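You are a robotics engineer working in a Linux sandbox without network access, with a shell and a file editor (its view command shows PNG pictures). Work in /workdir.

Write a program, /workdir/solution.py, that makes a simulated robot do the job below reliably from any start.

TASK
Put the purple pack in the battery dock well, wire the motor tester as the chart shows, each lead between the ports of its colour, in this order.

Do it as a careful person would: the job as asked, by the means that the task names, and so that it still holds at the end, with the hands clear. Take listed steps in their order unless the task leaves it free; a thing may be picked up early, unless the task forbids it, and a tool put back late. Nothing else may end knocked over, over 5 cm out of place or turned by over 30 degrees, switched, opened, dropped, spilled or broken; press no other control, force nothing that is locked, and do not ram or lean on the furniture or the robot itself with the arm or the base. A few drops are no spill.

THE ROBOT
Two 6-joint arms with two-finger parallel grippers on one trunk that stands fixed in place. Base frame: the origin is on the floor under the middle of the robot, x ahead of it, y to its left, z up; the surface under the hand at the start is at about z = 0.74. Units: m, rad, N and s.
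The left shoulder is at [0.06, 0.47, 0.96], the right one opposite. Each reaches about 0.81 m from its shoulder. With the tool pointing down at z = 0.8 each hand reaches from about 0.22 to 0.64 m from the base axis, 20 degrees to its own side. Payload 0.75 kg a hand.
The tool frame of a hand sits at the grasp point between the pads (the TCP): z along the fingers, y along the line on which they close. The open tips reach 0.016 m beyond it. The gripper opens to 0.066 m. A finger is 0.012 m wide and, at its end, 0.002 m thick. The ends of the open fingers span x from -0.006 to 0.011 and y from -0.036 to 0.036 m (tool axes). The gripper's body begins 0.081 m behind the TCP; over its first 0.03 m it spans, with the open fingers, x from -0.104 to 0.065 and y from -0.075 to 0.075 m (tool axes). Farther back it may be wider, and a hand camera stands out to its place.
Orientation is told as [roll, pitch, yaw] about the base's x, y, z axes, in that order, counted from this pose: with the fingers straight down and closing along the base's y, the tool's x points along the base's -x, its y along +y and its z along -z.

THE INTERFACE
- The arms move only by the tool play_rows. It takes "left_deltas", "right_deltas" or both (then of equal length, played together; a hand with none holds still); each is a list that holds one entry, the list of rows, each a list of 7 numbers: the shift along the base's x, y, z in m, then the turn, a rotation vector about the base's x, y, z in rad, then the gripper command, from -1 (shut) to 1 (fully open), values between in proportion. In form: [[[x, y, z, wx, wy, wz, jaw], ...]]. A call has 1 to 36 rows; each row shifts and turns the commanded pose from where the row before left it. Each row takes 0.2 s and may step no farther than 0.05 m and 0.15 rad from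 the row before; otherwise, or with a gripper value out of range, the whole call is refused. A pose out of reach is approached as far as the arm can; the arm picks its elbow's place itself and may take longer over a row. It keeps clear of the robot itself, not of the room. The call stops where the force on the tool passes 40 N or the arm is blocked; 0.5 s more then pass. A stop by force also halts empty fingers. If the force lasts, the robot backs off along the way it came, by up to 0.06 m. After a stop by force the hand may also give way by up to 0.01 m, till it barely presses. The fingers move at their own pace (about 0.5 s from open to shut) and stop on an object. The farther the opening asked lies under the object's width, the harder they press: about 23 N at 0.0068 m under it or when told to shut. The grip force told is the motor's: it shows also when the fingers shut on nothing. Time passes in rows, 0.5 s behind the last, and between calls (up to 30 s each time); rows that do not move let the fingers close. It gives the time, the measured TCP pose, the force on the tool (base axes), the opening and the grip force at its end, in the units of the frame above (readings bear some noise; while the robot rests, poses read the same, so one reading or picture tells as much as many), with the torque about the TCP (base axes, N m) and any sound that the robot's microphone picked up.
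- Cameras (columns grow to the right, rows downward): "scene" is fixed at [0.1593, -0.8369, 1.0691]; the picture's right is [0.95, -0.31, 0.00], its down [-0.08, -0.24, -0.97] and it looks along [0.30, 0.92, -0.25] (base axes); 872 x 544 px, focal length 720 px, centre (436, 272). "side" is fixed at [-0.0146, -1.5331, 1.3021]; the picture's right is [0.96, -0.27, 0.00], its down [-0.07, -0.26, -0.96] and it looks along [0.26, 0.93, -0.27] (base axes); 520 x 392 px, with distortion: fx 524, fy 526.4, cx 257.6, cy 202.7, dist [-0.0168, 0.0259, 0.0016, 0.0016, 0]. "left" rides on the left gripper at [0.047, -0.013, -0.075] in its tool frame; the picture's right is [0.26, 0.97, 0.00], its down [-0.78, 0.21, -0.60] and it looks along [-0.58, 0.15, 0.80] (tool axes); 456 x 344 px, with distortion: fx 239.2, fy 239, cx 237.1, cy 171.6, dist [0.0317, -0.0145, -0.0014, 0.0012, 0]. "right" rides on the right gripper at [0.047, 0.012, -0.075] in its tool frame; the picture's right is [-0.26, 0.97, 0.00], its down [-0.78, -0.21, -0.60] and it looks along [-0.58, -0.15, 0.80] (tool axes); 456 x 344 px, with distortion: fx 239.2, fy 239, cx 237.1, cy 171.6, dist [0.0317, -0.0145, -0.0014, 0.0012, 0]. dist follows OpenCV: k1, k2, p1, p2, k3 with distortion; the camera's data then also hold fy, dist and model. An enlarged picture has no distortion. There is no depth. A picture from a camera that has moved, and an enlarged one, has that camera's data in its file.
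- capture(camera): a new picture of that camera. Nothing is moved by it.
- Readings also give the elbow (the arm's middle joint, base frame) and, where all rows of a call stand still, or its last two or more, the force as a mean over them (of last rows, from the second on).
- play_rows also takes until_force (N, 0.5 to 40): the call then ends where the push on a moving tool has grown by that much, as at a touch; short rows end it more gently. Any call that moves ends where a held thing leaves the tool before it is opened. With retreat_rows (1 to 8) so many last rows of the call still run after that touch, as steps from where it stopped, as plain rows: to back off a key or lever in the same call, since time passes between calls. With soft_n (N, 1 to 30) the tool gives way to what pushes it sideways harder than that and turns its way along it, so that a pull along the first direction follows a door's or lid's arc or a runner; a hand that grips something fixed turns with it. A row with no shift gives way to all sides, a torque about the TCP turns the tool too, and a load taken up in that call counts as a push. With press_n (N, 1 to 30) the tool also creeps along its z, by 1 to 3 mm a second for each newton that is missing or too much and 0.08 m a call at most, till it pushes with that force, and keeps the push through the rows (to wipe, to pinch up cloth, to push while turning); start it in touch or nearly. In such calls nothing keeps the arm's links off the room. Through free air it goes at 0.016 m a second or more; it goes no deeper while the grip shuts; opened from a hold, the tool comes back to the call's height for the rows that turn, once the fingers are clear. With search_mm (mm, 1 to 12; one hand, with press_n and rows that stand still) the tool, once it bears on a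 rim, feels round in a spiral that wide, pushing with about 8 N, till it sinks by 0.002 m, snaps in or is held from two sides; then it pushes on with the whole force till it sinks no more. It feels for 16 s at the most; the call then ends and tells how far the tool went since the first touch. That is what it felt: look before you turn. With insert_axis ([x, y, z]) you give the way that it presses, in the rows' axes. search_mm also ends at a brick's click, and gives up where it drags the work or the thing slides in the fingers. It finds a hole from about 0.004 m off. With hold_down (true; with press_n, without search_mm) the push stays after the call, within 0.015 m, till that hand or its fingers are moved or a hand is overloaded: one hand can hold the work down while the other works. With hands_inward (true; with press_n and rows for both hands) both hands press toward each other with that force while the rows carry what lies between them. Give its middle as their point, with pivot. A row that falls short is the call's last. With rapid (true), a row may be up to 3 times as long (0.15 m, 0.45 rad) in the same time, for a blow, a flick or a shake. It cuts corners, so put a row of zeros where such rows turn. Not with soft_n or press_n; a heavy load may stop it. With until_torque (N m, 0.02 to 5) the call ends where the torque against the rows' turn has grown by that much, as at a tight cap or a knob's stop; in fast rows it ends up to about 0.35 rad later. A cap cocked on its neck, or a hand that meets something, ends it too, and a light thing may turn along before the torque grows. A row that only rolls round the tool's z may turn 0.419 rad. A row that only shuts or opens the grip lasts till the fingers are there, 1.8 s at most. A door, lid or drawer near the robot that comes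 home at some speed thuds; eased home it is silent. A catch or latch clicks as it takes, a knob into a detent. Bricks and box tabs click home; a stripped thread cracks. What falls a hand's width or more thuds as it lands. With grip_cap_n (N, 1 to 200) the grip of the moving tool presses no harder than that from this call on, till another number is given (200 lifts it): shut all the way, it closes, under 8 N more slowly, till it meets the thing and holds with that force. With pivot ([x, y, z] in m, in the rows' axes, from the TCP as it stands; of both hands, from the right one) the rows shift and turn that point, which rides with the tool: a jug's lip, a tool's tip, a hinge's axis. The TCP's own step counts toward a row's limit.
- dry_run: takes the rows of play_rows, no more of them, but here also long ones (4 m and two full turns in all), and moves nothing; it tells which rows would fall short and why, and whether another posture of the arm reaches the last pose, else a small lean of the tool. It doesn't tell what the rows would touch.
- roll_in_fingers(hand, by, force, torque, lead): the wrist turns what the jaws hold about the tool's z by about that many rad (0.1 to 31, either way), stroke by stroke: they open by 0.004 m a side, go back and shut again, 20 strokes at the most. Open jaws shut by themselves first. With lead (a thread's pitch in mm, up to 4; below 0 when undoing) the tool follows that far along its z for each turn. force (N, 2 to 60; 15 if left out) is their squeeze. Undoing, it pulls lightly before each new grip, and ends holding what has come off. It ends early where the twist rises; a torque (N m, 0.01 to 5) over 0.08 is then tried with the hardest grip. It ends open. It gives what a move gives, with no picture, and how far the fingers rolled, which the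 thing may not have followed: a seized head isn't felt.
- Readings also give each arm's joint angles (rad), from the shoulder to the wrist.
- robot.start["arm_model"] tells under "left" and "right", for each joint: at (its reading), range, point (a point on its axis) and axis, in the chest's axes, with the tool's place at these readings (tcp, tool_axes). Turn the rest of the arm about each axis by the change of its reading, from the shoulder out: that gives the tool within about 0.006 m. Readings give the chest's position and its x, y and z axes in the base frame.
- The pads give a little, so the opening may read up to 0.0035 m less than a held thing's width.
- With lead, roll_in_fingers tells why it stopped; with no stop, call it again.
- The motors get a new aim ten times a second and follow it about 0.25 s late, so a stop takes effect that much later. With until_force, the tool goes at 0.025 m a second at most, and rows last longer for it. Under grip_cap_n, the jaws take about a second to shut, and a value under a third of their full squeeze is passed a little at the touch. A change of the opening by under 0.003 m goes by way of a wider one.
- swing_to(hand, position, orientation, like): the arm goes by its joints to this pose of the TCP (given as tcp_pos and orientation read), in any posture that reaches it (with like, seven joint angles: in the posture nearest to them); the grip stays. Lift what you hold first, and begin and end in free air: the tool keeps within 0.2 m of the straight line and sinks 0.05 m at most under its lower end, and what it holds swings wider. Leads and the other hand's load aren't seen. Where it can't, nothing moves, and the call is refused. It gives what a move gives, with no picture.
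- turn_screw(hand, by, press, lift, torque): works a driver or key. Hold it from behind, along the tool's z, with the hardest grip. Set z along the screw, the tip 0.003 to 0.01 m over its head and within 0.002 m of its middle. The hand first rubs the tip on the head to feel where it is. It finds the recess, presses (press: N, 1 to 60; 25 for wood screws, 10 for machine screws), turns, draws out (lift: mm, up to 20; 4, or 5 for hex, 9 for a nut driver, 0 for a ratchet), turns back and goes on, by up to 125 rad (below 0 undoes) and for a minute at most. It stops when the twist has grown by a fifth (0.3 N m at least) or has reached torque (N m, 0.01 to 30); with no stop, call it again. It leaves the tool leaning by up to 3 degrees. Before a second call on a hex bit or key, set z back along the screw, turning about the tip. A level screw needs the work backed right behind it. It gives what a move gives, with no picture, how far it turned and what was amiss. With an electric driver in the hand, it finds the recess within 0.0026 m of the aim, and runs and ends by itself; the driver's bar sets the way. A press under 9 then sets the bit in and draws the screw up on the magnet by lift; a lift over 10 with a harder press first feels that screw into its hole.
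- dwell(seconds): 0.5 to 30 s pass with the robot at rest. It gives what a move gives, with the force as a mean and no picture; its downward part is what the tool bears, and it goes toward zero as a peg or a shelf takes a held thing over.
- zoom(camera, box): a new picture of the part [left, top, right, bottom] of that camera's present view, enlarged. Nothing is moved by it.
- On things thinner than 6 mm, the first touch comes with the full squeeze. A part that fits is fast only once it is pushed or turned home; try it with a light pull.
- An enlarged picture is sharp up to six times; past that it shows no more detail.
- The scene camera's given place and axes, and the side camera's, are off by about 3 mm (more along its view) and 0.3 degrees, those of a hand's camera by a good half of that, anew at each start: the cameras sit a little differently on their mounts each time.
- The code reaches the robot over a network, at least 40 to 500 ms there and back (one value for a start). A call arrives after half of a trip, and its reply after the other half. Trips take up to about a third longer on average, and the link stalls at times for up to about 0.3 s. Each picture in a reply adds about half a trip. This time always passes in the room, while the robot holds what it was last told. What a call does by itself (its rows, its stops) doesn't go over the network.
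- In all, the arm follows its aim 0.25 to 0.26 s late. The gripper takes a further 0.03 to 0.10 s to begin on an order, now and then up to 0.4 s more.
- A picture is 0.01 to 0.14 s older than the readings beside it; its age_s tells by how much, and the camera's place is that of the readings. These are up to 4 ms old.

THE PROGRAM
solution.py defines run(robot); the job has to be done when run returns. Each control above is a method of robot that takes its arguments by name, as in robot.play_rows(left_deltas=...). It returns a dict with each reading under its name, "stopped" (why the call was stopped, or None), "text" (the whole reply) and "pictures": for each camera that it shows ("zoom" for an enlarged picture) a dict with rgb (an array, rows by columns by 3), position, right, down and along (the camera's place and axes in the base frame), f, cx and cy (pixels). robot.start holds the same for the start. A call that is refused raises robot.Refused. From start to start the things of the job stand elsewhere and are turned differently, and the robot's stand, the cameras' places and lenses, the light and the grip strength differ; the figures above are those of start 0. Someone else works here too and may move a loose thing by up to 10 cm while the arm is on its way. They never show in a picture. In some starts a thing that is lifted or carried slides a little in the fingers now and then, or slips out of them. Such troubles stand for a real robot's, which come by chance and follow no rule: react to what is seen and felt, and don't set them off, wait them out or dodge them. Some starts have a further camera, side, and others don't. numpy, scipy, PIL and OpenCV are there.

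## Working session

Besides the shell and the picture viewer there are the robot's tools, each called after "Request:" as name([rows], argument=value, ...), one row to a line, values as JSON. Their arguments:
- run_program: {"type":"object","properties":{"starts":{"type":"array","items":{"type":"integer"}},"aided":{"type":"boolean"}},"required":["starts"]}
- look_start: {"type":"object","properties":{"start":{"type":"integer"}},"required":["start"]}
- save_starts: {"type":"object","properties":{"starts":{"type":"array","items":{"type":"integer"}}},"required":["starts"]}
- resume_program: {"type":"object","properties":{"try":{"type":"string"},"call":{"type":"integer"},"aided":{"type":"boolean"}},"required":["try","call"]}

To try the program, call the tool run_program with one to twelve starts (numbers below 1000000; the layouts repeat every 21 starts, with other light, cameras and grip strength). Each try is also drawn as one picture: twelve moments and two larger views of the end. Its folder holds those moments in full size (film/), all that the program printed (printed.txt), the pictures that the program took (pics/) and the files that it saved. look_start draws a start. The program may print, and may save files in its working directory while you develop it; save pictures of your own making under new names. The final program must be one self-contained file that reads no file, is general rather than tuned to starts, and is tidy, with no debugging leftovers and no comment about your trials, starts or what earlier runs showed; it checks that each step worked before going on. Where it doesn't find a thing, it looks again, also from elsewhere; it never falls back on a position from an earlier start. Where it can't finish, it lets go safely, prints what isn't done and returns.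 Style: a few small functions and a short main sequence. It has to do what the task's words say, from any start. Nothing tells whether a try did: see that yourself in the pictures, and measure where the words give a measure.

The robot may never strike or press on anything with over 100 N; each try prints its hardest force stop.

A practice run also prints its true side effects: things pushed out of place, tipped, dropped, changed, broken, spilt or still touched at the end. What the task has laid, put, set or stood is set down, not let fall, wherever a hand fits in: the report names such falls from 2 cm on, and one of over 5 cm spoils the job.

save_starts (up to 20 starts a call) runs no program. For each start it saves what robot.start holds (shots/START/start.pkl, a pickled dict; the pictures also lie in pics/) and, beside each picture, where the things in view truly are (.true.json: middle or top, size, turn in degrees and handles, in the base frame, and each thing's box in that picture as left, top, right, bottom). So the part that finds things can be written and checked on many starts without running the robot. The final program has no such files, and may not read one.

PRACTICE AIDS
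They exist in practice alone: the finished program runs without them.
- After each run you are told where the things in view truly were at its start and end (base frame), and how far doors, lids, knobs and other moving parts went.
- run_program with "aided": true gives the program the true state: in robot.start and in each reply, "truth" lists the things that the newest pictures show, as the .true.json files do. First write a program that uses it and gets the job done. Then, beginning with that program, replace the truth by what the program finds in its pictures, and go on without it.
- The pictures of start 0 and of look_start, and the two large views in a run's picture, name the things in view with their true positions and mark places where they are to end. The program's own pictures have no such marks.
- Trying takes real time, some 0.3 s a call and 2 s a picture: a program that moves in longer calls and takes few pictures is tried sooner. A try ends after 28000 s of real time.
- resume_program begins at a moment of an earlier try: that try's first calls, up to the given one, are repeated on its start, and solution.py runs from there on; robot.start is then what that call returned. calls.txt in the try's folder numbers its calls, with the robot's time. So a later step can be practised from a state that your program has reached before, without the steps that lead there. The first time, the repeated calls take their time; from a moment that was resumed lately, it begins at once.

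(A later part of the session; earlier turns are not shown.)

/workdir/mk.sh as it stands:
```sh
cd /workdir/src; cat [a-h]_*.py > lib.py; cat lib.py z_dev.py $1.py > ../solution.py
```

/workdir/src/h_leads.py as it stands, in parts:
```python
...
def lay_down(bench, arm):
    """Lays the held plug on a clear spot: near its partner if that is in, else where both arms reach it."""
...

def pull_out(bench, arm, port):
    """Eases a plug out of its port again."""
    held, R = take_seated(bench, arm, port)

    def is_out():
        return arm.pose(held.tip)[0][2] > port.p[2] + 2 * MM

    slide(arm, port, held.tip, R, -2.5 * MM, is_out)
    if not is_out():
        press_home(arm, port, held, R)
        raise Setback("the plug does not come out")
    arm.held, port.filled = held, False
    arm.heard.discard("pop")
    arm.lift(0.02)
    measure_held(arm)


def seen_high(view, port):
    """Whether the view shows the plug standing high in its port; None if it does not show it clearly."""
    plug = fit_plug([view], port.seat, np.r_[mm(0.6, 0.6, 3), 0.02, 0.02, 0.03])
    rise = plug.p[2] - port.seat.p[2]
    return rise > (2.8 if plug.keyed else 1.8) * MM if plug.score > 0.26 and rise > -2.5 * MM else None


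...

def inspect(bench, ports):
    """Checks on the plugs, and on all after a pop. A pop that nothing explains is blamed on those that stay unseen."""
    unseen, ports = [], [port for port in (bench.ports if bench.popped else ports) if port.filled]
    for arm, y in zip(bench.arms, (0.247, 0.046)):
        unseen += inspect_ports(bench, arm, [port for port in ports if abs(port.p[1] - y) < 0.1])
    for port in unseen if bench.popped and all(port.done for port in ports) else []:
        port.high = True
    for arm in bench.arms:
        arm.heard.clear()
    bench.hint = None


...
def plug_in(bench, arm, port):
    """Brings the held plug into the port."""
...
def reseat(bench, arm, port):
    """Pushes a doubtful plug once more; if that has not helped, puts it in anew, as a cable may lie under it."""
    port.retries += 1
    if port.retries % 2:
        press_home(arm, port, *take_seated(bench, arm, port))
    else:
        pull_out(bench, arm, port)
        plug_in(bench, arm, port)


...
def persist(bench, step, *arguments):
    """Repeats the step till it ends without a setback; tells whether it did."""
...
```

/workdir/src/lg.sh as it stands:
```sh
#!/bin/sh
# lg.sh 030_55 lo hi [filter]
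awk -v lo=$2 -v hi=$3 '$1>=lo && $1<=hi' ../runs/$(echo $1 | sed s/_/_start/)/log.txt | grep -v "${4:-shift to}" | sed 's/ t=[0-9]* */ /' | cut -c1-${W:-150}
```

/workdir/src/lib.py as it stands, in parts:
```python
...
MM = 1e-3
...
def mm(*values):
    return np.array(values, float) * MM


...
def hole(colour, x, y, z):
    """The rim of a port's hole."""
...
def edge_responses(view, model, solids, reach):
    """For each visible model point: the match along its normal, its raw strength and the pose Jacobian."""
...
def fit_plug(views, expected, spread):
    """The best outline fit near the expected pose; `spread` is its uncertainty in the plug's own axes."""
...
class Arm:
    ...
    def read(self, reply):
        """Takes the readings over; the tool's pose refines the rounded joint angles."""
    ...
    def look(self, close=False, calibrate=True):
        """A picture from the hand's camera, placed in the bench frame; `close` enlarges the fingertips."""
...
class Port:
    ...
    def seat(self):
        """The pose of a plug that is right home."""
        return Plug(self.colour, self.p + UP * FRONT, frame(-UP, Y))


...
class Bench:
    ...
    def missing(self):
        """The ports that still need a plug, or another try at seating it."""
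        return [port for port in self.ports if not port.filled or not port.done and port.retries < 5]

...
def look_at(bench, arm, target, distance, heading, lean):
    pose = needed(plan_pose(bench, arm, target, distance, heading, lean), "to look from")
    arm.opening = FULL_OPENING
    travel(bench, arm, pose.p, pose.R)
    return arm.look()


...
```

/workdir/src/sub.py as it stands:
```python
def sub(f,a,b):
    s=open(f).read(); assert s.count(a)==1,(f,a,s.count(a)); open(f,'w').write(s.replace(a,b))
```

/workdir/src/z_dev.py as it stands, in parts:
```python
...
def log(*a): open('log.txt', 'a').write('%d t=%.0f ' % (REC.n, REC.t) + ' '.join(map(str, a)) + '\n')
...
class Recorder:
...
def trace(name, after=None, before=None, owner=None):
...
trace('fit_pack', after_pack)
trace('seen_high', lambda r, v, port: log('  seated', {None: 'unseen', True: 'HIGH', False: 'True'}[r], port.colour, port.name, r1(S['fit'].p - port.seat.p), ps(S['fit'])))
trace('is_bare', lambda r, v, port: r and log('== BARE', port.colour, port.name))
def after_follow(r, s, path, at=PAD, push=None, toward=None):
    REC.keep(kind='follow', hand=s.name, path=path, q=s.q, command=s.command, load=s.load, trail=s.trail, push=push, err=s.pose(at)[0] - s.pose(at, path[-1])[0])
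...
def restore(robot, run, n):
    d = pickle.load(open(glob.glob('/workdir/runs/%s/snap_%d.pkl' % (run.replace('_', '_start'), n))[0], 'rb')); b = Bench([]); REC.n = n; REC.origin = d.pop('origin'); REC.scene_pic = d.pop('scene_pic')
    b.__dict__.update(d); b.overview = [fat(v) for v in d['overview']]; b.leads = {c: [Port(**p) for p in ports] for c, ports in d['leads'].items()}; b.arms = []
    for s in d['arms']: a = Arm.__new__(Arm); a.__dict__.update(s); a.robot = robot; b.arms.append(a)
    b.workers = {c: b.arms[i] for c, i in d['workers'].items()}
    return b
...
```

View /workdir/v/a.png

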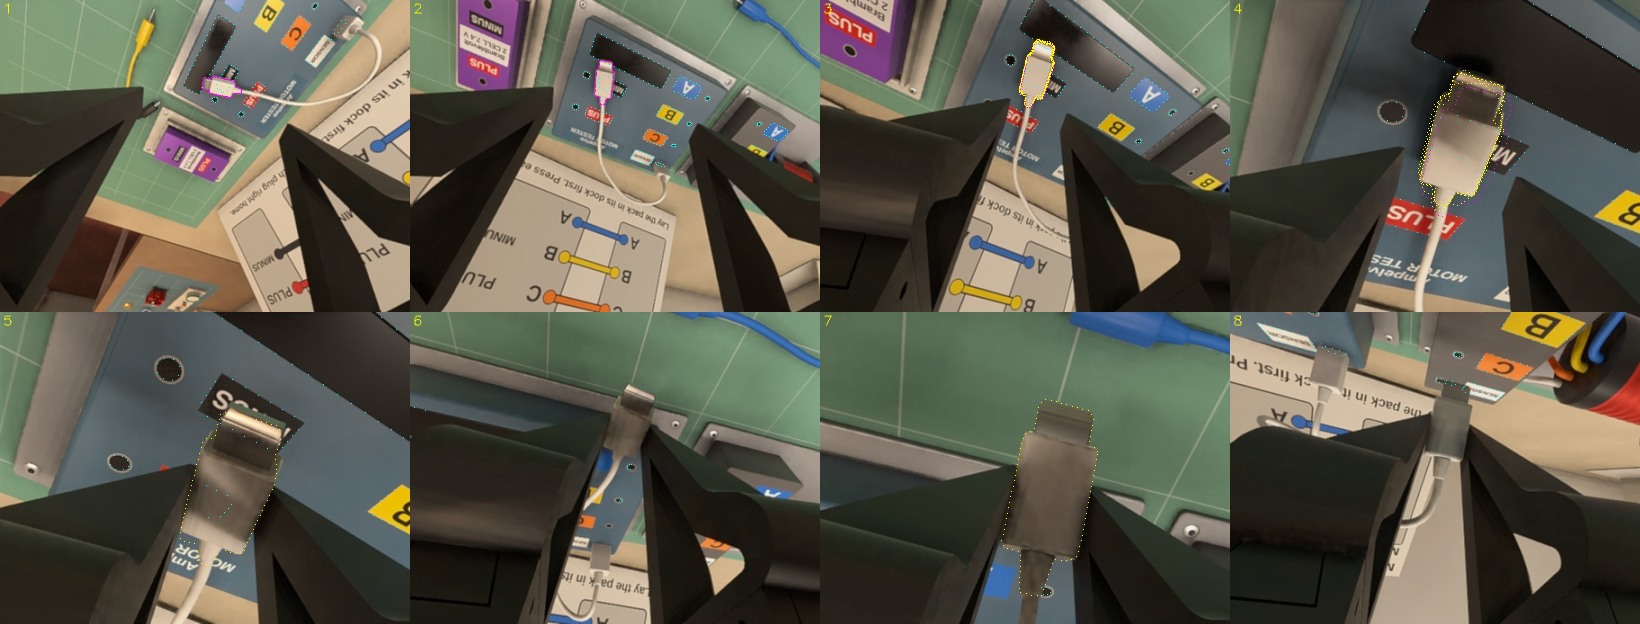

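```bash
cd /workdir/src; echo "033_65 151 1" > ../dev/resume.txt
```

```text
(no output)
```

Request:
resume_program(try="033_start65", call=151, aided=true)

```text
start 65: the program ran to its end; ended at 1179 s after 608 calls; force stops 0; side effects: none; picture: runs/036_start65/film.png
truly, at the start (base frame, m): purple pack middle [0.511, -0.237, 0.752], turned -167.0 degrees; battery dock well top [0.542, -0.102, 0.744], turned -90.0 degrees; blue lead middle [0.451, 0.217, 0.743]; blue plug middle [0.445, 0.334, 0.746], turned 1.0 degrees; blue plug middle [0.451, 0.101, 0.746], turned -179.0 degrees; yellow lead middle [0.42, -0.078, 0.743]; yellow plug middle [0.413, 0.038, 0.746], turned 2.0 degrees; yellow plug middle [0.421, -0.195, 0.746], turned -178.0 degrees; orange lead middle [0.385, 0.26, 0.743]; orange plug middle [0.376, 0.376, 0.746], turned 3.0 degrees; orange plug middle [0.388, 0.144, 0.746], turned -177.0 degrees; white lead middle [0.365, -0.098, 0.743]; white plug middle [0.35, 0.015, 0.744], turned 6.0 degrees; white plug middle [0.374, -0.212, 0.744], turned -174.0 degrees; red lead middle [0.343, 0.312, 0.743]; red plug middle [0.338, 0.426, 0.746], turned 1.0 degrees
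truly, at the end (base frame, m): purple pack middle [0.543, -0.102, 0.756], turned -91.0 degrees; battery dock well top [0.542, -0.102, 0.744], turned -90.0 degrees; blue lead middle [0.45, 0.216, 0.743]; blue plug middle [0.445, 0.333, 0.746], turned 1.0 degrees; blue plug middle [0.451, 0.1, 0.746], turned -178.0 degrees; yellow lead middle [0.421, -0.078, 0.743]; yellow plug middle [0.413, 0.038, 0.746], turned 2.0 degrees; yellow plug middle [0.421, -0.194, 0.746], turned -179.0 degrees; orange lead middle [0.385, 0.26, 0.743]; orange plug middle [0.376, 0.376, 0.746], turned 3.0 degrees; orange plug middle [0.388, 0.144, 0.746], turned -177.0 degrees; white lead middle [0.605, 0.157, 0.784]; white plug middle [0.592, 0.179, 0.786], turned 91.0 degrees; white plug middle [0.625, 0.083, 0.76], turned 83.0 degrees; red lead middle [0.343, 0.312, 0.743]; red plug middle [0.338, 0.426, 0.746], turned 1.0 degrees
Setback in wire_next: no plug in sight
Setback in wire_next: no plug in sight
Setback in wire_next: no plug in sight
Setback in wire_next: no plug in sight
Setback in wire_next: no plug in sight
Setback in wire_next: no plug in sight
Setback in wire_next: stopped in row 6 (left hand): the arm was blocked; the commanded pose is now the measured one
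Setback in wire_next: no plug within reach
Setback in wire_next: no plug within reach
Setback in wire_next: no plug in sight
Setback in wire_next: no plug within reach
Setback in wire_next: no plug in sight
Setback in wire_next: no plug within reach
```

```bash
cd /workdir/src; sh lg.sh 036_65 101 443 "shift to\|nudge\|push\|look" | cut -c1-130 | head -70
```

```text
151 == PLUG white motor cpu 1
155 found [-102.9 110.9 7.3] az-169 dip-3 s0.54 roll0 err [0.6 -1.9 -6.7] 38d | [-63.4 67.7 9.4] az171 dip-3 s0.25 roll0
155 grasp plan left 1.7 [-103.7 110.8 9.7] 11/17/0 slant 110
155 grasp plan right 1.7 [-103.7 110.8 9.7] 11/17/0 slant 110
155 grasp plan left inf False
155 grasp plan right inf False
155 chosen left [-102.9 110.9 7.3]
155 grasp plan left 1.7 [-103.7 110.8 9.7] 11/17/0 slant 110
157 found [-104.6 112.3 15.2] az-154 dip41 s0.51 roll-0 err [-1.1 -0.5 1.2] 10d
157 fit [-103.6 113.0 14.6] az-158 dip36 s0.67 roll-9 err [-0.1 0.1 0.6] 8d
157 grasp plan left 2.0 [-103.6 113.0 14.6] 19/-2/-4 slant 52
159 found [-105.3 113.1 16.8] az-159 dip34 s0.49 roll0 err [-1.8 0.3 2.7] 7d
159 fit [-103.2 112.9 14.3] az-159 dip32 s0.65 roll-15 err [0.3 0.1 0.2] 7d
159 grasp plan left 4.0 [-103.7 112.7 16.7] 21/12/1 slant 70
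165 grip 0 gap 15.1 [-103.7 111.5 16.4]
167 held [2.2 0.3 13.7] slant 71 yaw 0.1 s0.48 tip err [-0.5 0.2 1.1] true slant 71
167 plan_pivot 0.0 [-75.4 200.0 29.0] 0/5/0
171 grip 0 gap 15.6 [-79.2 200.6 47.6]
179 grip 0 gap 15.2 [-77.5 197.9 28.3]
181 held [2.9 0.0 12.4] slant 54 yaw 0.4 s0.54 tip err [0.1 0.1 0.1] true slant 55
186 held [2.8 -0.1 12.1] slant 55 yaw 0.2 s0.47 tip err [-0.5 -0.2 0.0] true slant 54
188 held [2.8 0.1 12.4] slant 55 yaw 0.2 s0.48 tip err [0.4 0.2 0.3] true slant 55
194 IN HOLE [-0.1 -0.0 -3.3]
199 ! {'heard': 'snap'}
199 HOME 7.0 [0.0 0.3 -9.1]
202 grip 23 gap 23.1 [46.0 282.9 48.4]
203 == I
206 == BARE white tester
206 seated unseen white tester [0.2 -0.2 2.0] [48.2 211.8 50.0] az94 dip89 s0.14 roll1
206 seated True white motor [-0.3 0.3 0.6] [47.7 282.3 48.6] az-41 dip89 s0.40 roll-1 err [-0.3 0.3 0.6] 2d
206 == PLUG white tester cpu 8
212 found 
224 found 
235 found 
235 ** SETBACK no plug in sight
235 == PLUG white tester cpu 12
242 found 
254 found [16.1 416.4 13.1] az177 dip20 s0.13 roll0 | [73.0 300.3 19.2] az11 dip47 s0.13 roll0 | [58.9 396.0 14.9] az96 dip-2 s0.1
265 found [59.6 400.1 10.6] az105 dip0 s0.12 roll-0
265 ** SETBACK no plug in sight
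265 == PLUG white tester cpu 16
272 found [27.7 426.3 5.5] az162 dip2 s0.15 roll-0
284 found 
295 found 
295 ** SETBACK no plug in sight
295 == PLUG white tester cpu 20
295 == PULL
295 == REGRIP
304 grip 0 gap 15.1 [47.6 282.3 47.6]
310 ! {'heard': 'pop'}
310 OUT 4.5 [2.5 -6.5 9.9]
312 held [3.1 -0.0 11.0] slant 47 yaw 1.1 s0.38 tip err [0.9 0.7 -0.3] true slant 50
319 held [3.8 0.0 10.5] slant 49 yaw 0.6 s0.47 tip err [-0.4 -0.1 0.3] true slant 50
321 held [3.8 -0.2 10.7] slant 49 yaw 0.6 s0.43 tip err [0.1 -0.4 -0.3] true slant 51
328 IN HOLE [-0.3 -0.3 -3.1]
333 ! {'heard': 'snap'}
333 HOME 7.0 [-0.3 -0.0 -8.7]
336 grip 23 gap 22.8 [47.5 212.9 48.3]
337 == PLUG white motor cpu 21
341 found [-17.0 100.5 39.3] az-46 dip2 s0.52 roll0 err [3.3 -2.9 -2.8] 2d | [-67.5 72.0 15.1] az-75 dip41 s0.21 roll-0 | [-57.5 2
341 grasp plan left inf False
341 grasp plan right inf False
347 found [-19.3 103.1 43.1] az-49 dip5 s0.45 roll0 err [1.1 -0.4 1.0] 3d | [61.6 166.9 34.5] az-37 dip65 s0.19 roll-0 | [-56.2 23
347 grasp plan left 1.2 [-19.3 103.1 43.8] 138/-38/10 slant 46
347 grasp plan right inf False
347 chosen left [-19.3 103.1 43.1]
347 grasp plan left 1.2 [-19.3 103.1 43.8] 138/-38/10 slant 46
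349 found [-19.2 103.6 43.7] az-47 dip4 s0.39 roll0 err [1.1 0.1 1.6] 1d
349 fit [-20.9 104.1 42.3] az-47 dip4 s0.66 roll23 err [-0.6 0.6 0.2] 2d
349 grasp plan left 2.2 [-20.9 104.1 46.9] 117/-30/-27 slant 52
```

```bash
cd /workdir/src; sh lg.sh 036_65 349 800 "shift to\|nudge\|push\|look\|inf False" | cut -c1-125 | head -80
```

```text
349 found [-19.2 103.6 43.7] az-47 dip4 s0.39 roll0 err [1.1 0.1 1.6] 1d
349 fit [-20.9 104.1 42.3] az-47 dip4 s0.66 roll23 err [-0.6 0.6 0.2] 2d
349 grasp plan left 2.2 [-20.9 104.1 46.9] 117/-30/-27 slant 52
353 found [-20.3 104.3 42.1] az-47 dip-2 s0.40 roll0 err [0.0 0.8 -0.0] 5d
353 fit [-20.7 103.7 41.7] az-47 dip4 s0.59 roll24 err [-0.4 0.2 -0.4] 1d
353 grasp plan left 2.9 [-20.7 103.7 45.6] 119/-38/-21 slant 46
358 grip 0 gap 14.8 [-20.3 104.7 46.1]
360 held [0.3 0.0 14.4] slant 46 yaw -0.1 s0.48 tip err [0.4 0.4 0.2] true slant 46
366 held [1.2 -0.2 15.9] slant 46 yaw 0.7 s0.30 tip err [1.5 0.7 -0.6] true slant 47
368 held [0.4 0.2 15.8] slant 46 yaw 0.5 s0.30 tip err [1.3 0.9 0.0] true slant 47
374 IN HOLE [0.9 0.0 -3.5]
383 HOME 17.0 [0.6 0.6 -7.5]
386 grip 23 gap 22.9 [43.1 284.3 51.4]
387 == NOSNAP
387 == I
390 seated True white tester [-0.6 1.1 1.4] [47.4 213.1 49.4] az-72 dip87 s0.28 roll-3 err [-0.7 0.1 1.4] 6d
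390 seated True white motor [0.0 0.2 2.3] [48.0 282.2 50.3] az-24 dip90 s0.31 roll-0 err [0.9 1.2 -0.7] 3d
390 == PLUG white motor cpu 28
390 == REGRIP
401 grip 0 gap 15.4 [48.9 281.6 48.7]
408 HOME 17.0 [1.0 0.3 -10.1]
411 grip 23 gap 23.1 [49.3 283.5 47.8]
412 == NOSNAP
412 == I
415 seated True white tester [-0.7 1.3 1.6] [47.3 213.3 49.6] az-73 dip87 s0.31 roll-3 err [-0.8 0.3 0.6] 7d
415 seated HIGH white motor [0.7 -0.7 3.5] [48.7 281.3 51.5] az138 dip88 s0.35 roll1 err [-1.5 -0.7 1.6] 4d
418 seated unseen white motor [0.5 0.7 3.9] [48.5 282.7 51.9] az-158 dip89 s0.19 roll-0 err [-1.7 0.7 1.9] 4d
421 seated HIGH white motor [0.1 -0.1 3.6] [48.1 281.9 51.6] az143 dip90 s0.42 roll0 err [-2.1 -0.1 1.6] 5d
421 == PLUG white motor cpu 29
421 == PULL
421 == REGRIP
432 grip 0 gap 15.4 [49.7 281.7 48.9]
437 OUT 4.5 [7.9 3.1 12.4]
439 held [2.4 -0.4 8.8] slant 50 yaw 1.4 s0.48 tip err [0.3 0.7 0.3] true slant 53
444 held [2.6 -0.6 8.8] slant 50 yaw 1.4 s0.49 tip err [0.2 0.0 -0.2] true slant 53
446 held [2.6 -0.3 8.9] slant 50 yaw 1.4 s0.47 tip err [0.4 0.4 -0.4] true slant 53
452 IN HOLE [0.3 -0.6 -2.8]
460 HOME 17.0 [0.3 0.3 -6.8]
463 grip 23 gap 23.1 [48.0 281.7 48.9]
464 == NOSNAP
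464 == I
467 seated unseen white tester [-0.6 1.3 1.4] [47.4 213.3 49.4] az-72 dip87 s0.24 roll-3 err [-0.8 0.3 0.5] 7d
467 == BARE white motor
467 seated HIGH white motor [0.4 -0.4 3.1] [48.4 281.6 51.1] az126 dip89 s0.33 roll1 err [0.3 0.6 0.1] 2d
470 seated unseen white tester [0.9 0.9 -0.3] [48.9 212.9 47.7] az-99 dip88 s0.25 roll-2 err [0.7 -0.1 -1.3] 5d
473 seated unseen white tester [-0.4 1.5 0.9] [47.6 213.5 48.9] az-83 dip86 s0.26 roll-4 err [-0.5 0.5 -0.1] 7d
476 seated True white tester [-0.5 1.0 2.1] [47.5 213.0 50.1] az-52 dip88 s0.32 roll-2 err [-0.6 0.0 1.1] 6d
476 == PLUG white motor cpu 32
482 found [-56.7 238.6 12.8] az-176 dip15 s0.18 roll0 | [-70.5 81.8 19.6] az-31 dip31 s0.14 roll0 | [65.0 286.7 30.0] az-8 di
494 found 
505 found 
505 ** SETBACK no plug in sight
505 == PLUG white motor cpu 35
512 found [-56.6 238.7 7.9] az-178 dip-2 s0.19 roll0 | [-14.8 426.2 20.5] az64 dip58 s0.19 roll-0 | [58.2 287.9 40.2] az17 di
524 found [19.9 422.4 8.9] az171 dip-9 s0.12 roll-0
535 found [22.0 422.3 6.7] az169 dip-3 s0.12 roll-0
535 ** SETBACK no plug in sight
535 == PLUG white motor cpu 39
542 found [-14.8 424.3 20.7] az54 dip68 s0.20 roll0 | [-56.3 239.3 10.5] az-176 dip6 s0.18 roll0 | [60.0 287.3 34.0] az16 dip
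554 found [73.7 291.9 20.6] az22 dip45 s0.17 roll0
565 found [73.3 292.0 21.3] az22 dip45 s0.17 roll0
565 ** SETBACK no plug in sight
565 == PLUG white motor cpu 43
565 == PULL
565 == REGRIP
576 grip 0 gap 15.0 [48.8 212.6 48.8]
581 ! {'heard': 'pop'}
582 OUT 5.0 [5.1 3.2 10.1]
584 held [4.4 -0.2 10.3] slant 50 yaw -0.7 s0.46 tip err [0.2 -0.0 0.0] true slant 51
585 ! {'stopped': 'stopped in row 6 (left hand): the arm was blocked; the commanded pose is now the measured one', 'heard': '
586 ** SETBACK stopped in row 6 (left hand): the arm was blocked; the commanded pose is now the measured one
588 plan_release 0.2 [-155.5 32.0 11.3] 90/-40/0
589 ! {'stopped': 'stopped in row 17 (left hand): the held thing left the tool; the commanded pose is now the measured one', 
590 ** SETBACK stopped in row 17 (left hand): the held thing left the tool; the commanded pose is now the measured one
591 grip 18 gap 18.0 [-75.7 124.0 84.4]
592 == PLUG white tester cpu 44
596 found [77.2 186.2 19.3] az-88 dip45 s0.24 roll0 err [-7.0 1.3 -2.3] 60d | [2.2 237.7 7.9] az-16 dip-1 s0.17 roll-0 | [57.
608 found [74.8 291.8 17.4] az24 dip49 s0.15 roll0 | [53.0 283.0 46.0] az-173 dip-10 s0.13 roll-0 err [2.7 2.0 -2.0] 92d
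619 found [71.6 291.3 22.4] az23 dip49 s0.14 roll0 err [21.3 10.3 -25.5] 49d
619 ** SETBACK no plug within reach
```

View /workdir/runs/036_start65/film.png

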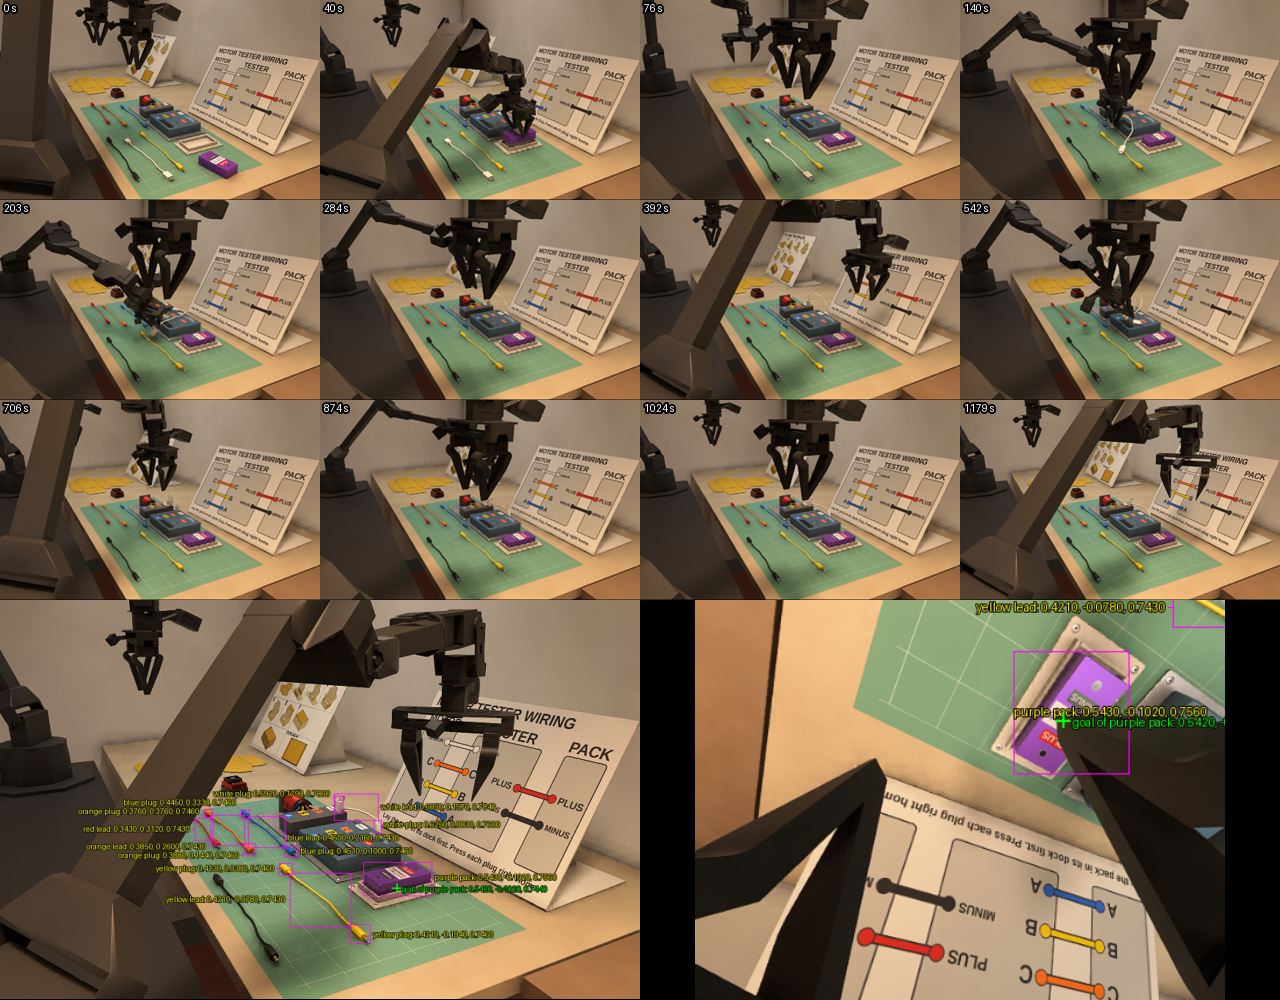

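```bash
cd /workdir/src; sh lg.sh 036_65 360 476 "shift to\|nudge\|inf False\|grasp plan\|seated\|held" | cut -c1-135 | head -75
```

```text
360 look left pic 70 28 corr [-0.0 -0.1 -0.1] at [-20.5 107.6 77.0] 119/-37/-22 gap 14.8
363 look left pic 71 66 corr [-0.0 0.4 -0.0] at [-0.9 278.9 83.9] 0/46/-1 gap 14.8
365 look left pic 72 46 corr [0.0 0.3 -0.0] at [40.7 282.6 78.6] 0/46/0 gap 14.8
366 look left pic 73 24 corr [0.0 0.0 -0.0] at [40.7 282.6 78.5] 0/46/0 gap 14.8
368 look left pic 74 24 corr [-0.1 -0.1 -0.3] at [43.1 280.1 70.6] 1/46/-2 gap 14.8
374 push 1.5 to [48.6 282.5 29.5] off [0.3 -0.5 1.0] F [-7.2, 2.5, 7.1] gap 14.8
374 IN HOLE [0.9 0.0 -3.5]
375 push 2.0 to [48.0 282.0 28.0] off [0.8 0.4 1.8] F [-5.9, 4.0, 9.7] gap 14.8
376 push 4.5 to [48.0 282.0 27.3] off [1.0 0.2 1.3] F [-5.2, 3.9, 10.7] gap 14.8
377 push 4.5 to [48.0 282.0 26.1] off [0.9 0.3 2.3] F [-4.4, 4.0, 11.2] gap 14.8
378 push 7.0 to [48.0 282.0 25.9] off [0.7 0.6 1.4] F [-3.8, 5.3, 11.6] gap 14.8
379 push 7.0 to [48.0 282.0 24.8] off [0.8 0.5 2.2] F [-4.8, 4.6, 12.7] gap 14.8
380 push 9.5 to [48.0 282.0 24.6] off [0.9 0.6 2.3] F [-3.2, 5.9, 15.7] gap 14.8
381 push 12.0 to [48.0 282.0 24.4] off [0.9 0.6 2.4] F [-1.2, 5.6, 16.8] gap 14.8
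382 push 14.5 to [48.0 282.0 24.2] off [0.6 0.6 2.4] F [0.3, 6.2, 17.7] gap 14.8
383 push 17.0 to [48.0 282.0 24.1] off [0.6 0.6 2.4] F [-1.3, 7.4, 21.3] gap 14.8
383 HOME 17.0 [0.6 0.6 -7.5]
384 push 17.0 to [48.0 282.0 25.0] off [0.2 0.3 1.3] F [1.2, 5.4, 20.2] gap 14.9
385 push 2.5 to [42.6 283.3 50.9] off [0.1 -0.5 -0.1] F [-5.6, 2.1, 9.4] gap 14.9
386 grip 23 gap 22.9 [43.1 284.3 51.4]
387 == NOSNAP
387 == I
389 look left pic 75 99 corr [0.2 0.2 0.3] at [-7.7 221.2 129.0] 25/30/0 gap 65.7
390 look left pic 76 54 corr [-0.0 -0.0 0.0] at [-7.7 221.2 129.0] 25/30/0 gap 65.7
390 == PLUG white motor cpu 28
390 == REGRIP
392 look left pic 77 56 corr [-0.1 -0.2 -0.1] at [4.6 280.6 85.3] 0/48/0 gap 25.9
394 look left pic 78 49 corr [-0.1 0.0 -0.0] at [27.7 282.4 67.2] 0/48/0 gap 25.9
398 push 0.0 to [48.0 282.0 48.0] off [-0.6 -2.0 1.1] F [-4.9, 1.7, 4.3] gap 25.9
399 push 0.0 to [48.0 282.0 48.0] off [0.3 -2.7 0.9] F [-2.7, 1.4, 1.4] gap 25.8
400 push 0.0 to [48.0 282.0 48.0] off [-0.2 -2.6 0.3] F [-2.7, 0.3, 1.8] gap 25.9
401 grip 0 gap 15.4 [48.9 281.6 48.7]
402 push 2.0 to [48.0 282.0 22.9] off [1.2 -0.1 2.4] F [-7.0, 4.2, 7.9] gap 15.3
403 push 4.5 to [48.0 282.0 22.7] off [1.3 -0.4 1.9] F [-5.3, 3.4, 11.8] gap 15.3
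404 push 7.0 to [48.0 282.0 22.1] off [1.1 -0.3 2.1] F [-0.9, 3.4, 12.7] gap 15.2
405 push 9.5 to [48.0 282.0 21.7] off [1.0 -0.1 2.5] F [1.0, 1.8, 12.6] gap 15.2
406 push 12.0 to [48.0 282.0 21.7] off [1.1 0.0 2.6] F [1.7, 3.2, 15.1] gap 15.2
407 push 14.5 to [48.0 282.0 21.8] off [1.1 0.1 2.4] F [3.5, 3.5, 18.3] gap 15.2
408 push 17.0 to [48.0 282.0 21.7] off [1.0 0.3 2.2] F [4.4, 3.2, 20.7] gap 15.2
408 HOME 17.0 [1.0 0.3 -10.1]
409 push 17.0 to [48.0 282.0 22.4] off [0.8 0.3 1.5] F [6.2, 3.4, 20.5] gap 15.3
410 push 2.5 to [49.3 283.6 47.2] off [-0.0 -0.4 0.2] F [3.2, -1.6, 4.6] gap 15.3
411 grip 23 gap 23.1 [49.3 283.5 47.8]
412 == NOSNAP
412 == I
414 look left pic 79 100 corr [0.2 0.1 -0.1] at [-5.5 222.2 127.9] 25/30/0 gap 65.9
415 look left pic 80 48 corr [0.0 -0.1 -0.1] at [-5.5 222.1 127.9] 25/30/0 gap 65.9
417 look left pic 81 107 corr [0.1 0.1 -0.2] at [10.8 316.1 135.7] -40/25/0 gap 65.9
418 look left pic 82 54 corr [0.0 0.0 0.1] at [10.8 316.1 135.8] -40/25/0 gap 65.9
420 look left pic 83 69 corr [0.1 -0.1 0.2] at [-18.2 277.8 125.1] 0/35/-1 gap 65.9
421 look left pic 84 46 corr [0.0 -0.0 0.1] at [-18.2 277.8 125.2] 0/35/-1 gap 65.9
421 == PLUG white motor cpu 29
421 == PULL
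421 == REGRIP
423 look left pic 85 63 corr [-0.1 -0.1 -0.0] at [0.0 281.3 82.6] 0/48/0 gap 25.8
425 look left pic 86 55 corr [-0.1 0.2 0.0] at [26.0 283.7 66.2] 0/48/0 gap 25.8
429 push 0.0 to [48.0 282.0 48.0] off [0.7 -1.2 0.1] F [-5.0, 2.6, 2.1] gap 25.8
430 push 0.0 to [48.0 282.0 48.0] off [1.0 -1.3 0.1] F [-1.9, 2.1, 2.1] gap 25.8
431 push 0.0 to [48.0 282.0 48.0] off [1.1 -1.1 0.0] F [-2.8, 2.2, 0.8] gap 25.8
432 grip 0 gap 15.4 [49.7 281.7 48.9]
433 push 2.0 to [48.0 282.0 28.4] off [0.0 0.1 -1.1] F [-1.2, 1.6, -2.4] gap 15.2
434 push 2.0 to [48.0 282.0 29.9] off [0.1 0.4 -1.7] F [-1.7, 3.0, -2.3] gap 15.2
435 push 4.5 to [48.0 282.0 30.7] off [0.3 -0.5 -0.4] F [-4.5, 3.0, -0.5] gap 15.2
436 push 4.5 to [48.0 282.0 32.8] off [0.5 -1.5 -0.6] F [-4.5, 1.5, -0.1] gap 15.2
437 push 4.5 to [48.0 282.0 34.7] off [7.9 3.1 11.7] F [4.0, -3.9, -3.3] gap 15.2
437 OUT 4.5 [7.9 3.1 12.4]
439 look left pic 87 False corr [0.0 0.0 0.0] at [56.7 284.6 90.5] 0/50/0 gap 15.2
441 look left pic 88 63 corr [-0.1 -0.1 -0.0] at [5.6 278.7 80.6] 2/50/-3 gap 15.1
443 look left pic 89 32 corr [0.1 0.2 0.1] at [47.7 281.7 77.0] 2/49/-2 gap 15.1
444 look left pic 90 15 corr [0.0 -0.0 0.1] at [47.8 281.7 77.1] 2/50/-2 gap 15.1
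446 look left pic 91 16 corr [-0.0 -0.2 -0.0] at [49.0 279.8 68.0] 3/50/-3 gap 15.1
452 push 1.5 to [48.0 281.8 29.5] off [0.3 -0.3 1.7] F [-4.0, 0.7, 7.1] gap 15.1
452 IN HOLE [0.3 -0.6 -2.8]
453 push 2.0 to [48.0 282.0 28.7] off [0.2 -0.5 2.3] F [-3.7, 0.7, 6.7] gap 15.1
454 push 4.5 to [48.0 282.0 28.4] off [0.2 0.1 2.0] F [0.0, -1.1, 6.6] gap 15.1
```

```bash
cd /workdir/src; python3 see.py 036_65 68,71,73,76,80,82,84,86,88,90,93,95 4 0.95
```

```text
(no output)
```

View /workdir/v/a.png

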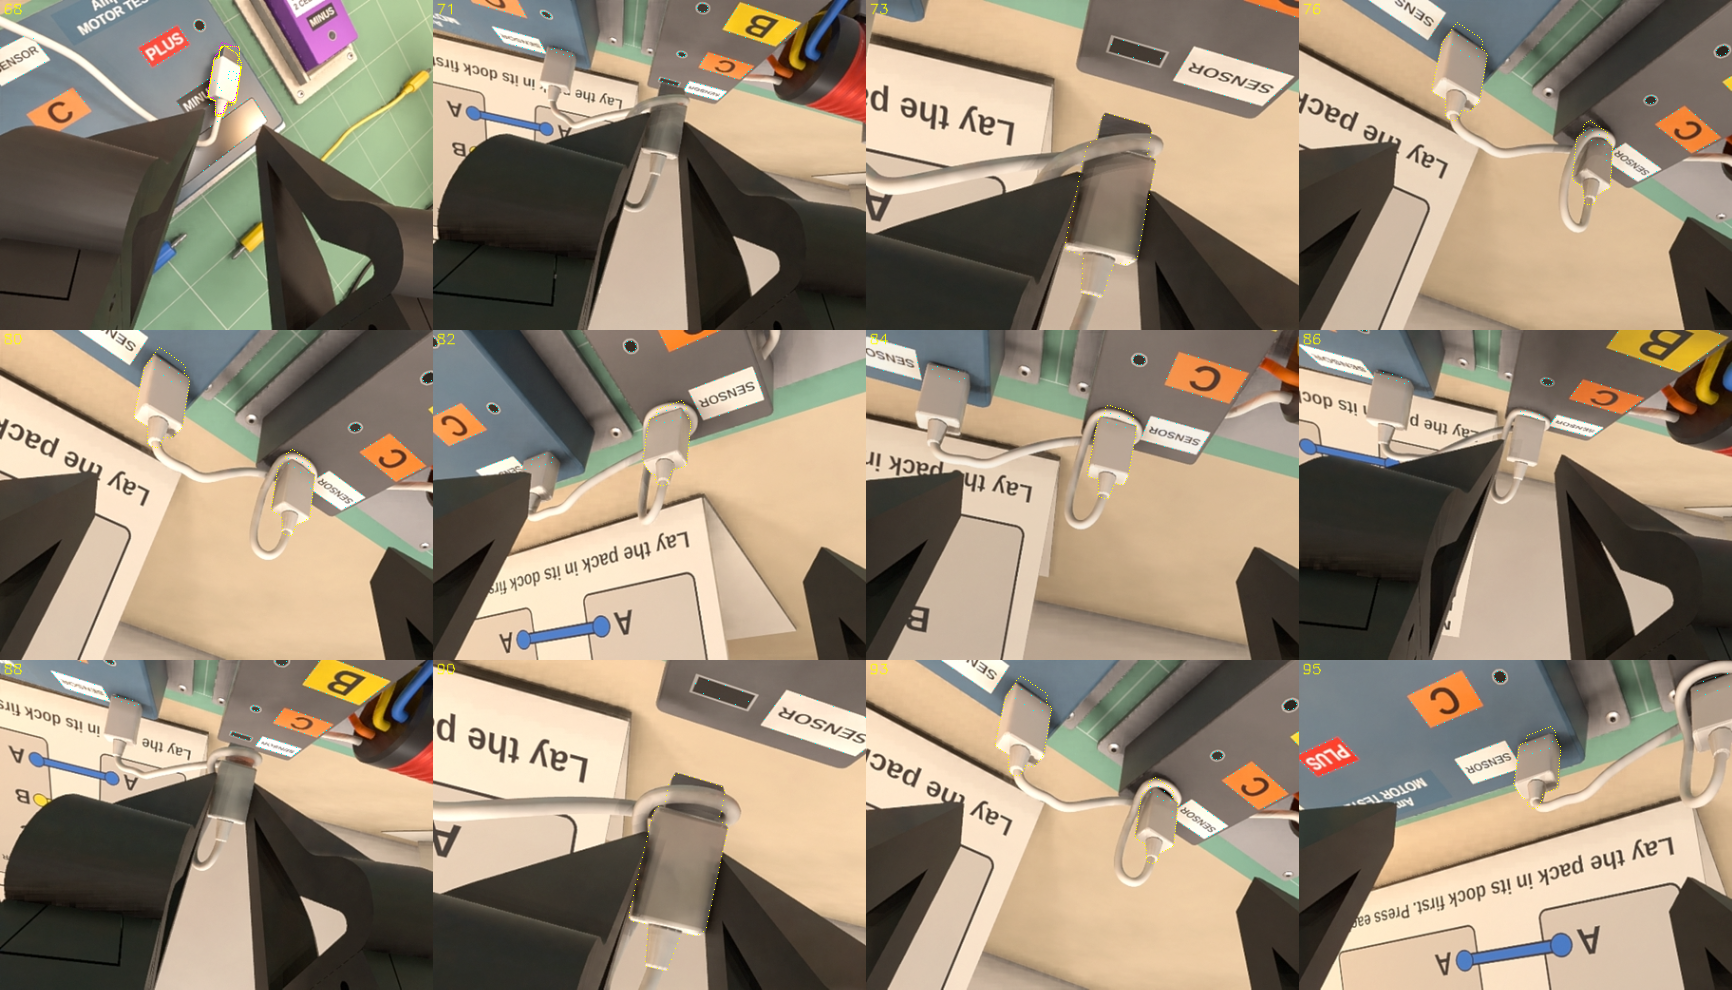

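```bash
cd /workdir/src; python3 - <<'E'
from sub import sub
s=open('h_leads.py').read()
a=s.index('def seen_high('); b=s.index('def inspect(bench')
s=s[:a]+'''def judge_port(view, port):
    """What the view shows: the port "bare", or its plug "high" or "home"; None if that is unclear."""
    plug = fit_plug([view], port.seat, np.r_[mm(0.6, 0.6, 3), 0.02, 0.02, 0.03])
    rise = plug.p[2] - port.seat.p[2]
    shows_plug = plug.score > 0.26 and rise > -2.5 * MM
    shows_hole = edge_responses(view, np.array(hole(port.colour, *port.p / MM)), [], 3)[0].max(1).sum() > 3.5
    if shows_plug == shows_hole:
        return None
    return "bare" if shows_hole else "high" if rise > (2.8 if plug.keyed else 1.8) * MM else "home"


def inspect_ports(bench, arm, ports):
    """Looks at the plugs in neighbouring ports from one side after another; gives those that stay unseen.

    A fault counts once two views have shown it.
    """
    verdicts = {port: [] for port in ports}
    for heading, lean in ((25, 30), (-40, 25), (0, 35), (50, 15), (-20, 10)):
        if ports:
            look_at(bench, arm, np.mean([port.seat.p for port in ports], 0), 0.1, heading, lean)
            view = arm.look(close=True)
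            for port in ports:
                verdicts[port].append(judge_port(view, port))
                port.filled, port.high = verdicts[port].count("bare") < 2, verdicts[port].count("high") > 1
            ports = [port for port in ports if port.filled and not port.high and "home" not in verdicts[port]]
    return ports


'''+s[b:]
open('h_leads.py','w').write(s)
sub('h_leads.py','''        pull_out(bench, arm, port)
        plug_in(bench, arm, port)


def wire_next''','''        pull_out(bench, arm, port)
        lay_down(bench, arm)


def wire_next''')
sub('h_leads.py','''if that has not helped, puts it in anew, as a cable may lie under it."""''','''if that has not helped, takes it out, as a cable may lie under it."""''')
sub('z_dev.py','''trace('seen_high', lambda r, v, port: log('  seated', {None: 'unseen', True: 'HIGH', False: 'True'}[r], port''','''trace('judge_port', lambda r, v, port: log('  seated', {None: 'unseen', 'high': 'HIGH', 'home': 'True', 'bare': 'BARE HIGH'}[r], port''')
sub('z_dev.py','''trace('is_bare', lambda r, v, port: r and log('== BARE', port.colour, port.name))
''','')
E
cat > x11.py <<'E'
def run(robot):
    name, n, *which = open('/workdir/dev/resume.txt').read().split()
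    robot = Recorder(robot); bench = restore(robot, name, int(n))
    for w in which:
        c, k = w.split(':'); port = bench.leads[c][int(k)]; port.high, port.retries = True, 1
        for _ in range(8):
            lead = bench.leads[bench.missing[0].colour]
            if not persist(bench, wire_next): return
            if all(port.filled for port in lead) or not any(port.done for port in lead): persist(bench, inspect, lead)
            if port.done: break
    for arm in bench.arms: persist(bench, park, arm)
E
echo "033_63 272 orange:0 white:1 white:0 orange:1" > ../dev/resume.txt; sh ../mk.sh x11
```

```text
(no output)
```

Request:
resume_program(try="033_start63", call=272, aided=true)

```text
start 63: the program ran to its end; ended at 3016 s after 1501 calls; force stops 0; side effects: none; picture: runs/037_start63/film.png
truly, at the start (base frame, m): purple pack middle [0.51, -0.28, 0.752], turned 152.0 degrees; battery dock well top [0.542, -0.152, 0.744], turned -90.0 degrees; blue lead middle [0.432, 0.115, 0.743]; blue plug middle [0.402, 0.228, 0.746], turned 13.0 degrees; blue plug middle [0.456, 0.001, 0.746], turned -166.0 degrees; yellow lead middle [0.445, -0.235, 0.743]; yellow plug middle [0.468, -0.121, 0.746], turned -13.0 degrees; yellow plug middle [0.415, -0.348, 0.746], turned 167.0 degrees; orange lead middle [0.442, 0.239, 0.743]; orange plug middle [0.436, 0.355, 0.746], turned 1.0 degrees; orange plug middle [0.446, 0.122, 0.746], turned -175.0 degrees; white lead middle [0.388, -0.059, 0.743]; white plug middle [0.381, 0.055, 0.744], turned 2.0 degrees; white plug middle [0.389, -0.173, 0.744], turned -178.0 degrees; red lead middle [0.298, 0.144, 0.743]; red plug middle [0.288, 0.258, 0.746], turned 3.0 degrees
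truly, at the end (base frame, m): purple pack middle [0.538, -0.153, 0.762], turned -90.0 degrees; battery dock well top [0.542, -0.152, 0.744], turned -90.0 degrees; blue lead middle [0.423, 0.115, 0.743]; blue plug middle [0.401, 0.229, 0.746], turned 7.0 degrees; blue plug middle [0.456, 0.003, 0.746], turned -155.0 degrees; yellow lead middle [0.445, -0.235, 0.743]; yellow plug middle [0.468, -0.121, 0.746], turned -13.0 degrees; yellow plug middle [0.415, -0.348, 0.746], turned 167.0 degrees; orange lead middle [0.535, 0.102, 0.777]; orange plug middle [0.54, 0.104, 0.751], turned -151.0 degrees; orange plug middle [0.558, 0.13, 0.784], turned 143.0 degrees; white lead middle [0.592, 0.021, 0.802]; white plug middle [0.574, 0.013, 0.783], turned 108.0 degrees; white plug middle [0.589, 0.062, 0.787], turned 89.0 degrees; red lead middle [0.298, 0.144, 0.743]; red plug middle [0.288, 0.258, 0.746], turned 3.0 degrees
Setback in wire_next: the plug is not where it was
Setback in wire_next: the plug is not squarely between the fingers
Setback in wire_next: no plug within reach
Setback in wire_next: the plug is not where it was
Setback in wire_next: the plug is not where it was
Setback in wire_next: no plug within reach
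Setback in wire_next: no plug within reach
Setback in wire_next: no plug within reach
Setback in wire_next: no plug within reach
Setback in wire_next: no plug within reach
Setback in wire_next: no plug within reach
Setback in wire_next: no plug within reach
Setback in wire_next: no plug within reach
Setback in wire_next: no plug within reach
Setback in wire_next: no plug within reach
Setback in wire_next: no plug within reach
Setback in wire_next: the plug is not where it was
Setback in wire_next: no plug within reach
Setback in wire_next: the plug is not where it was
Setback in wire_next: the plug is not where it was
Setback in wire_next: no plug within reach
Setback in wire_next: the plug's outline is unclear
Setback in wire_next: no plug within reach
Setback in wire_next: no plug within reach
Setback in wire_next: no plug within reach
Setback in wire_next: no plug in sight
```

```bash
cd /workdir/src; sh sm.sh 037
```

```text
-- 037_start63
 || orange m@272 == PULL == REGRIP pop-lay | orange m@290 lp s52 d1  == I .45 ^HIG.07 ^HIG.09 || white m@349 == PULL == REGRIP pop-lay | white m@369 lp s50 d1  == I .33 .41 | white t@455 == PULL == REGRIP pop-lay pop | white t@477 == I ^HIG.07 .44 ^HIG.06 l **the plug is not where it was@485** | white t@485 lp **the plug is not squarely between the fingers@538**-lay | white t@543 lp s51 d1  | white m@600 **no plug within reach@635** | white m@635 l **the plug is not where it was@672** | white m@672 l **the plug is not where it was@708** | white m@708 == PULL == REGRIP pop s51 d1  | white m@750 **no plug within reach@783** | white m@783 **no plug within reach@817** | white m@817 **no plug within reach@851** | white m@851 == PULL == REGRIP pop s50 d1  | white m@892 **no plug within reach@927** | white m@927 **no plug within reach@961**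 | white m@961 **no plug within reach@995** | white m@995 == PULL == REGRIP pop s52 d1  | white m@1034 **no plug within reach@1069** | white m@1069 **no plug within reach@1103** | white m@1103 **no plug within reach@1137** | white m@1137 == PULL == REGRIP pop s49 d2  | white m@1187 **no plug within reach@1220** | white m@1220 **no plug within reach@1254** | white m@1254 l **the plug is not where it was@1291** | white m@1291 == PULL == REGRIP pop s48 d1  | white m@1335 **no plug within reach@1368** | white m@1368 l **the plug is not where it was@1405** | white m@1405 r **the plug is not where it was@1440** | white m@1440 == PULL == REGRIP pop s49 d1  | white m@1481 **no plug within reach@1516** | white m@1516 l **the plug's outline is unclear@1555** | white m@1555 **no plug within reach@1588** | white m@1588 == PULL == REGRIP pop s49 d1  | white m@1631 **no plug within reach@1664** | white m@1664 **no plug within reach@1698** | white m@1698 **no plug in sight@1732** | white m@1732 == PULL == REGRIP pop s46 d1  t=3010
```

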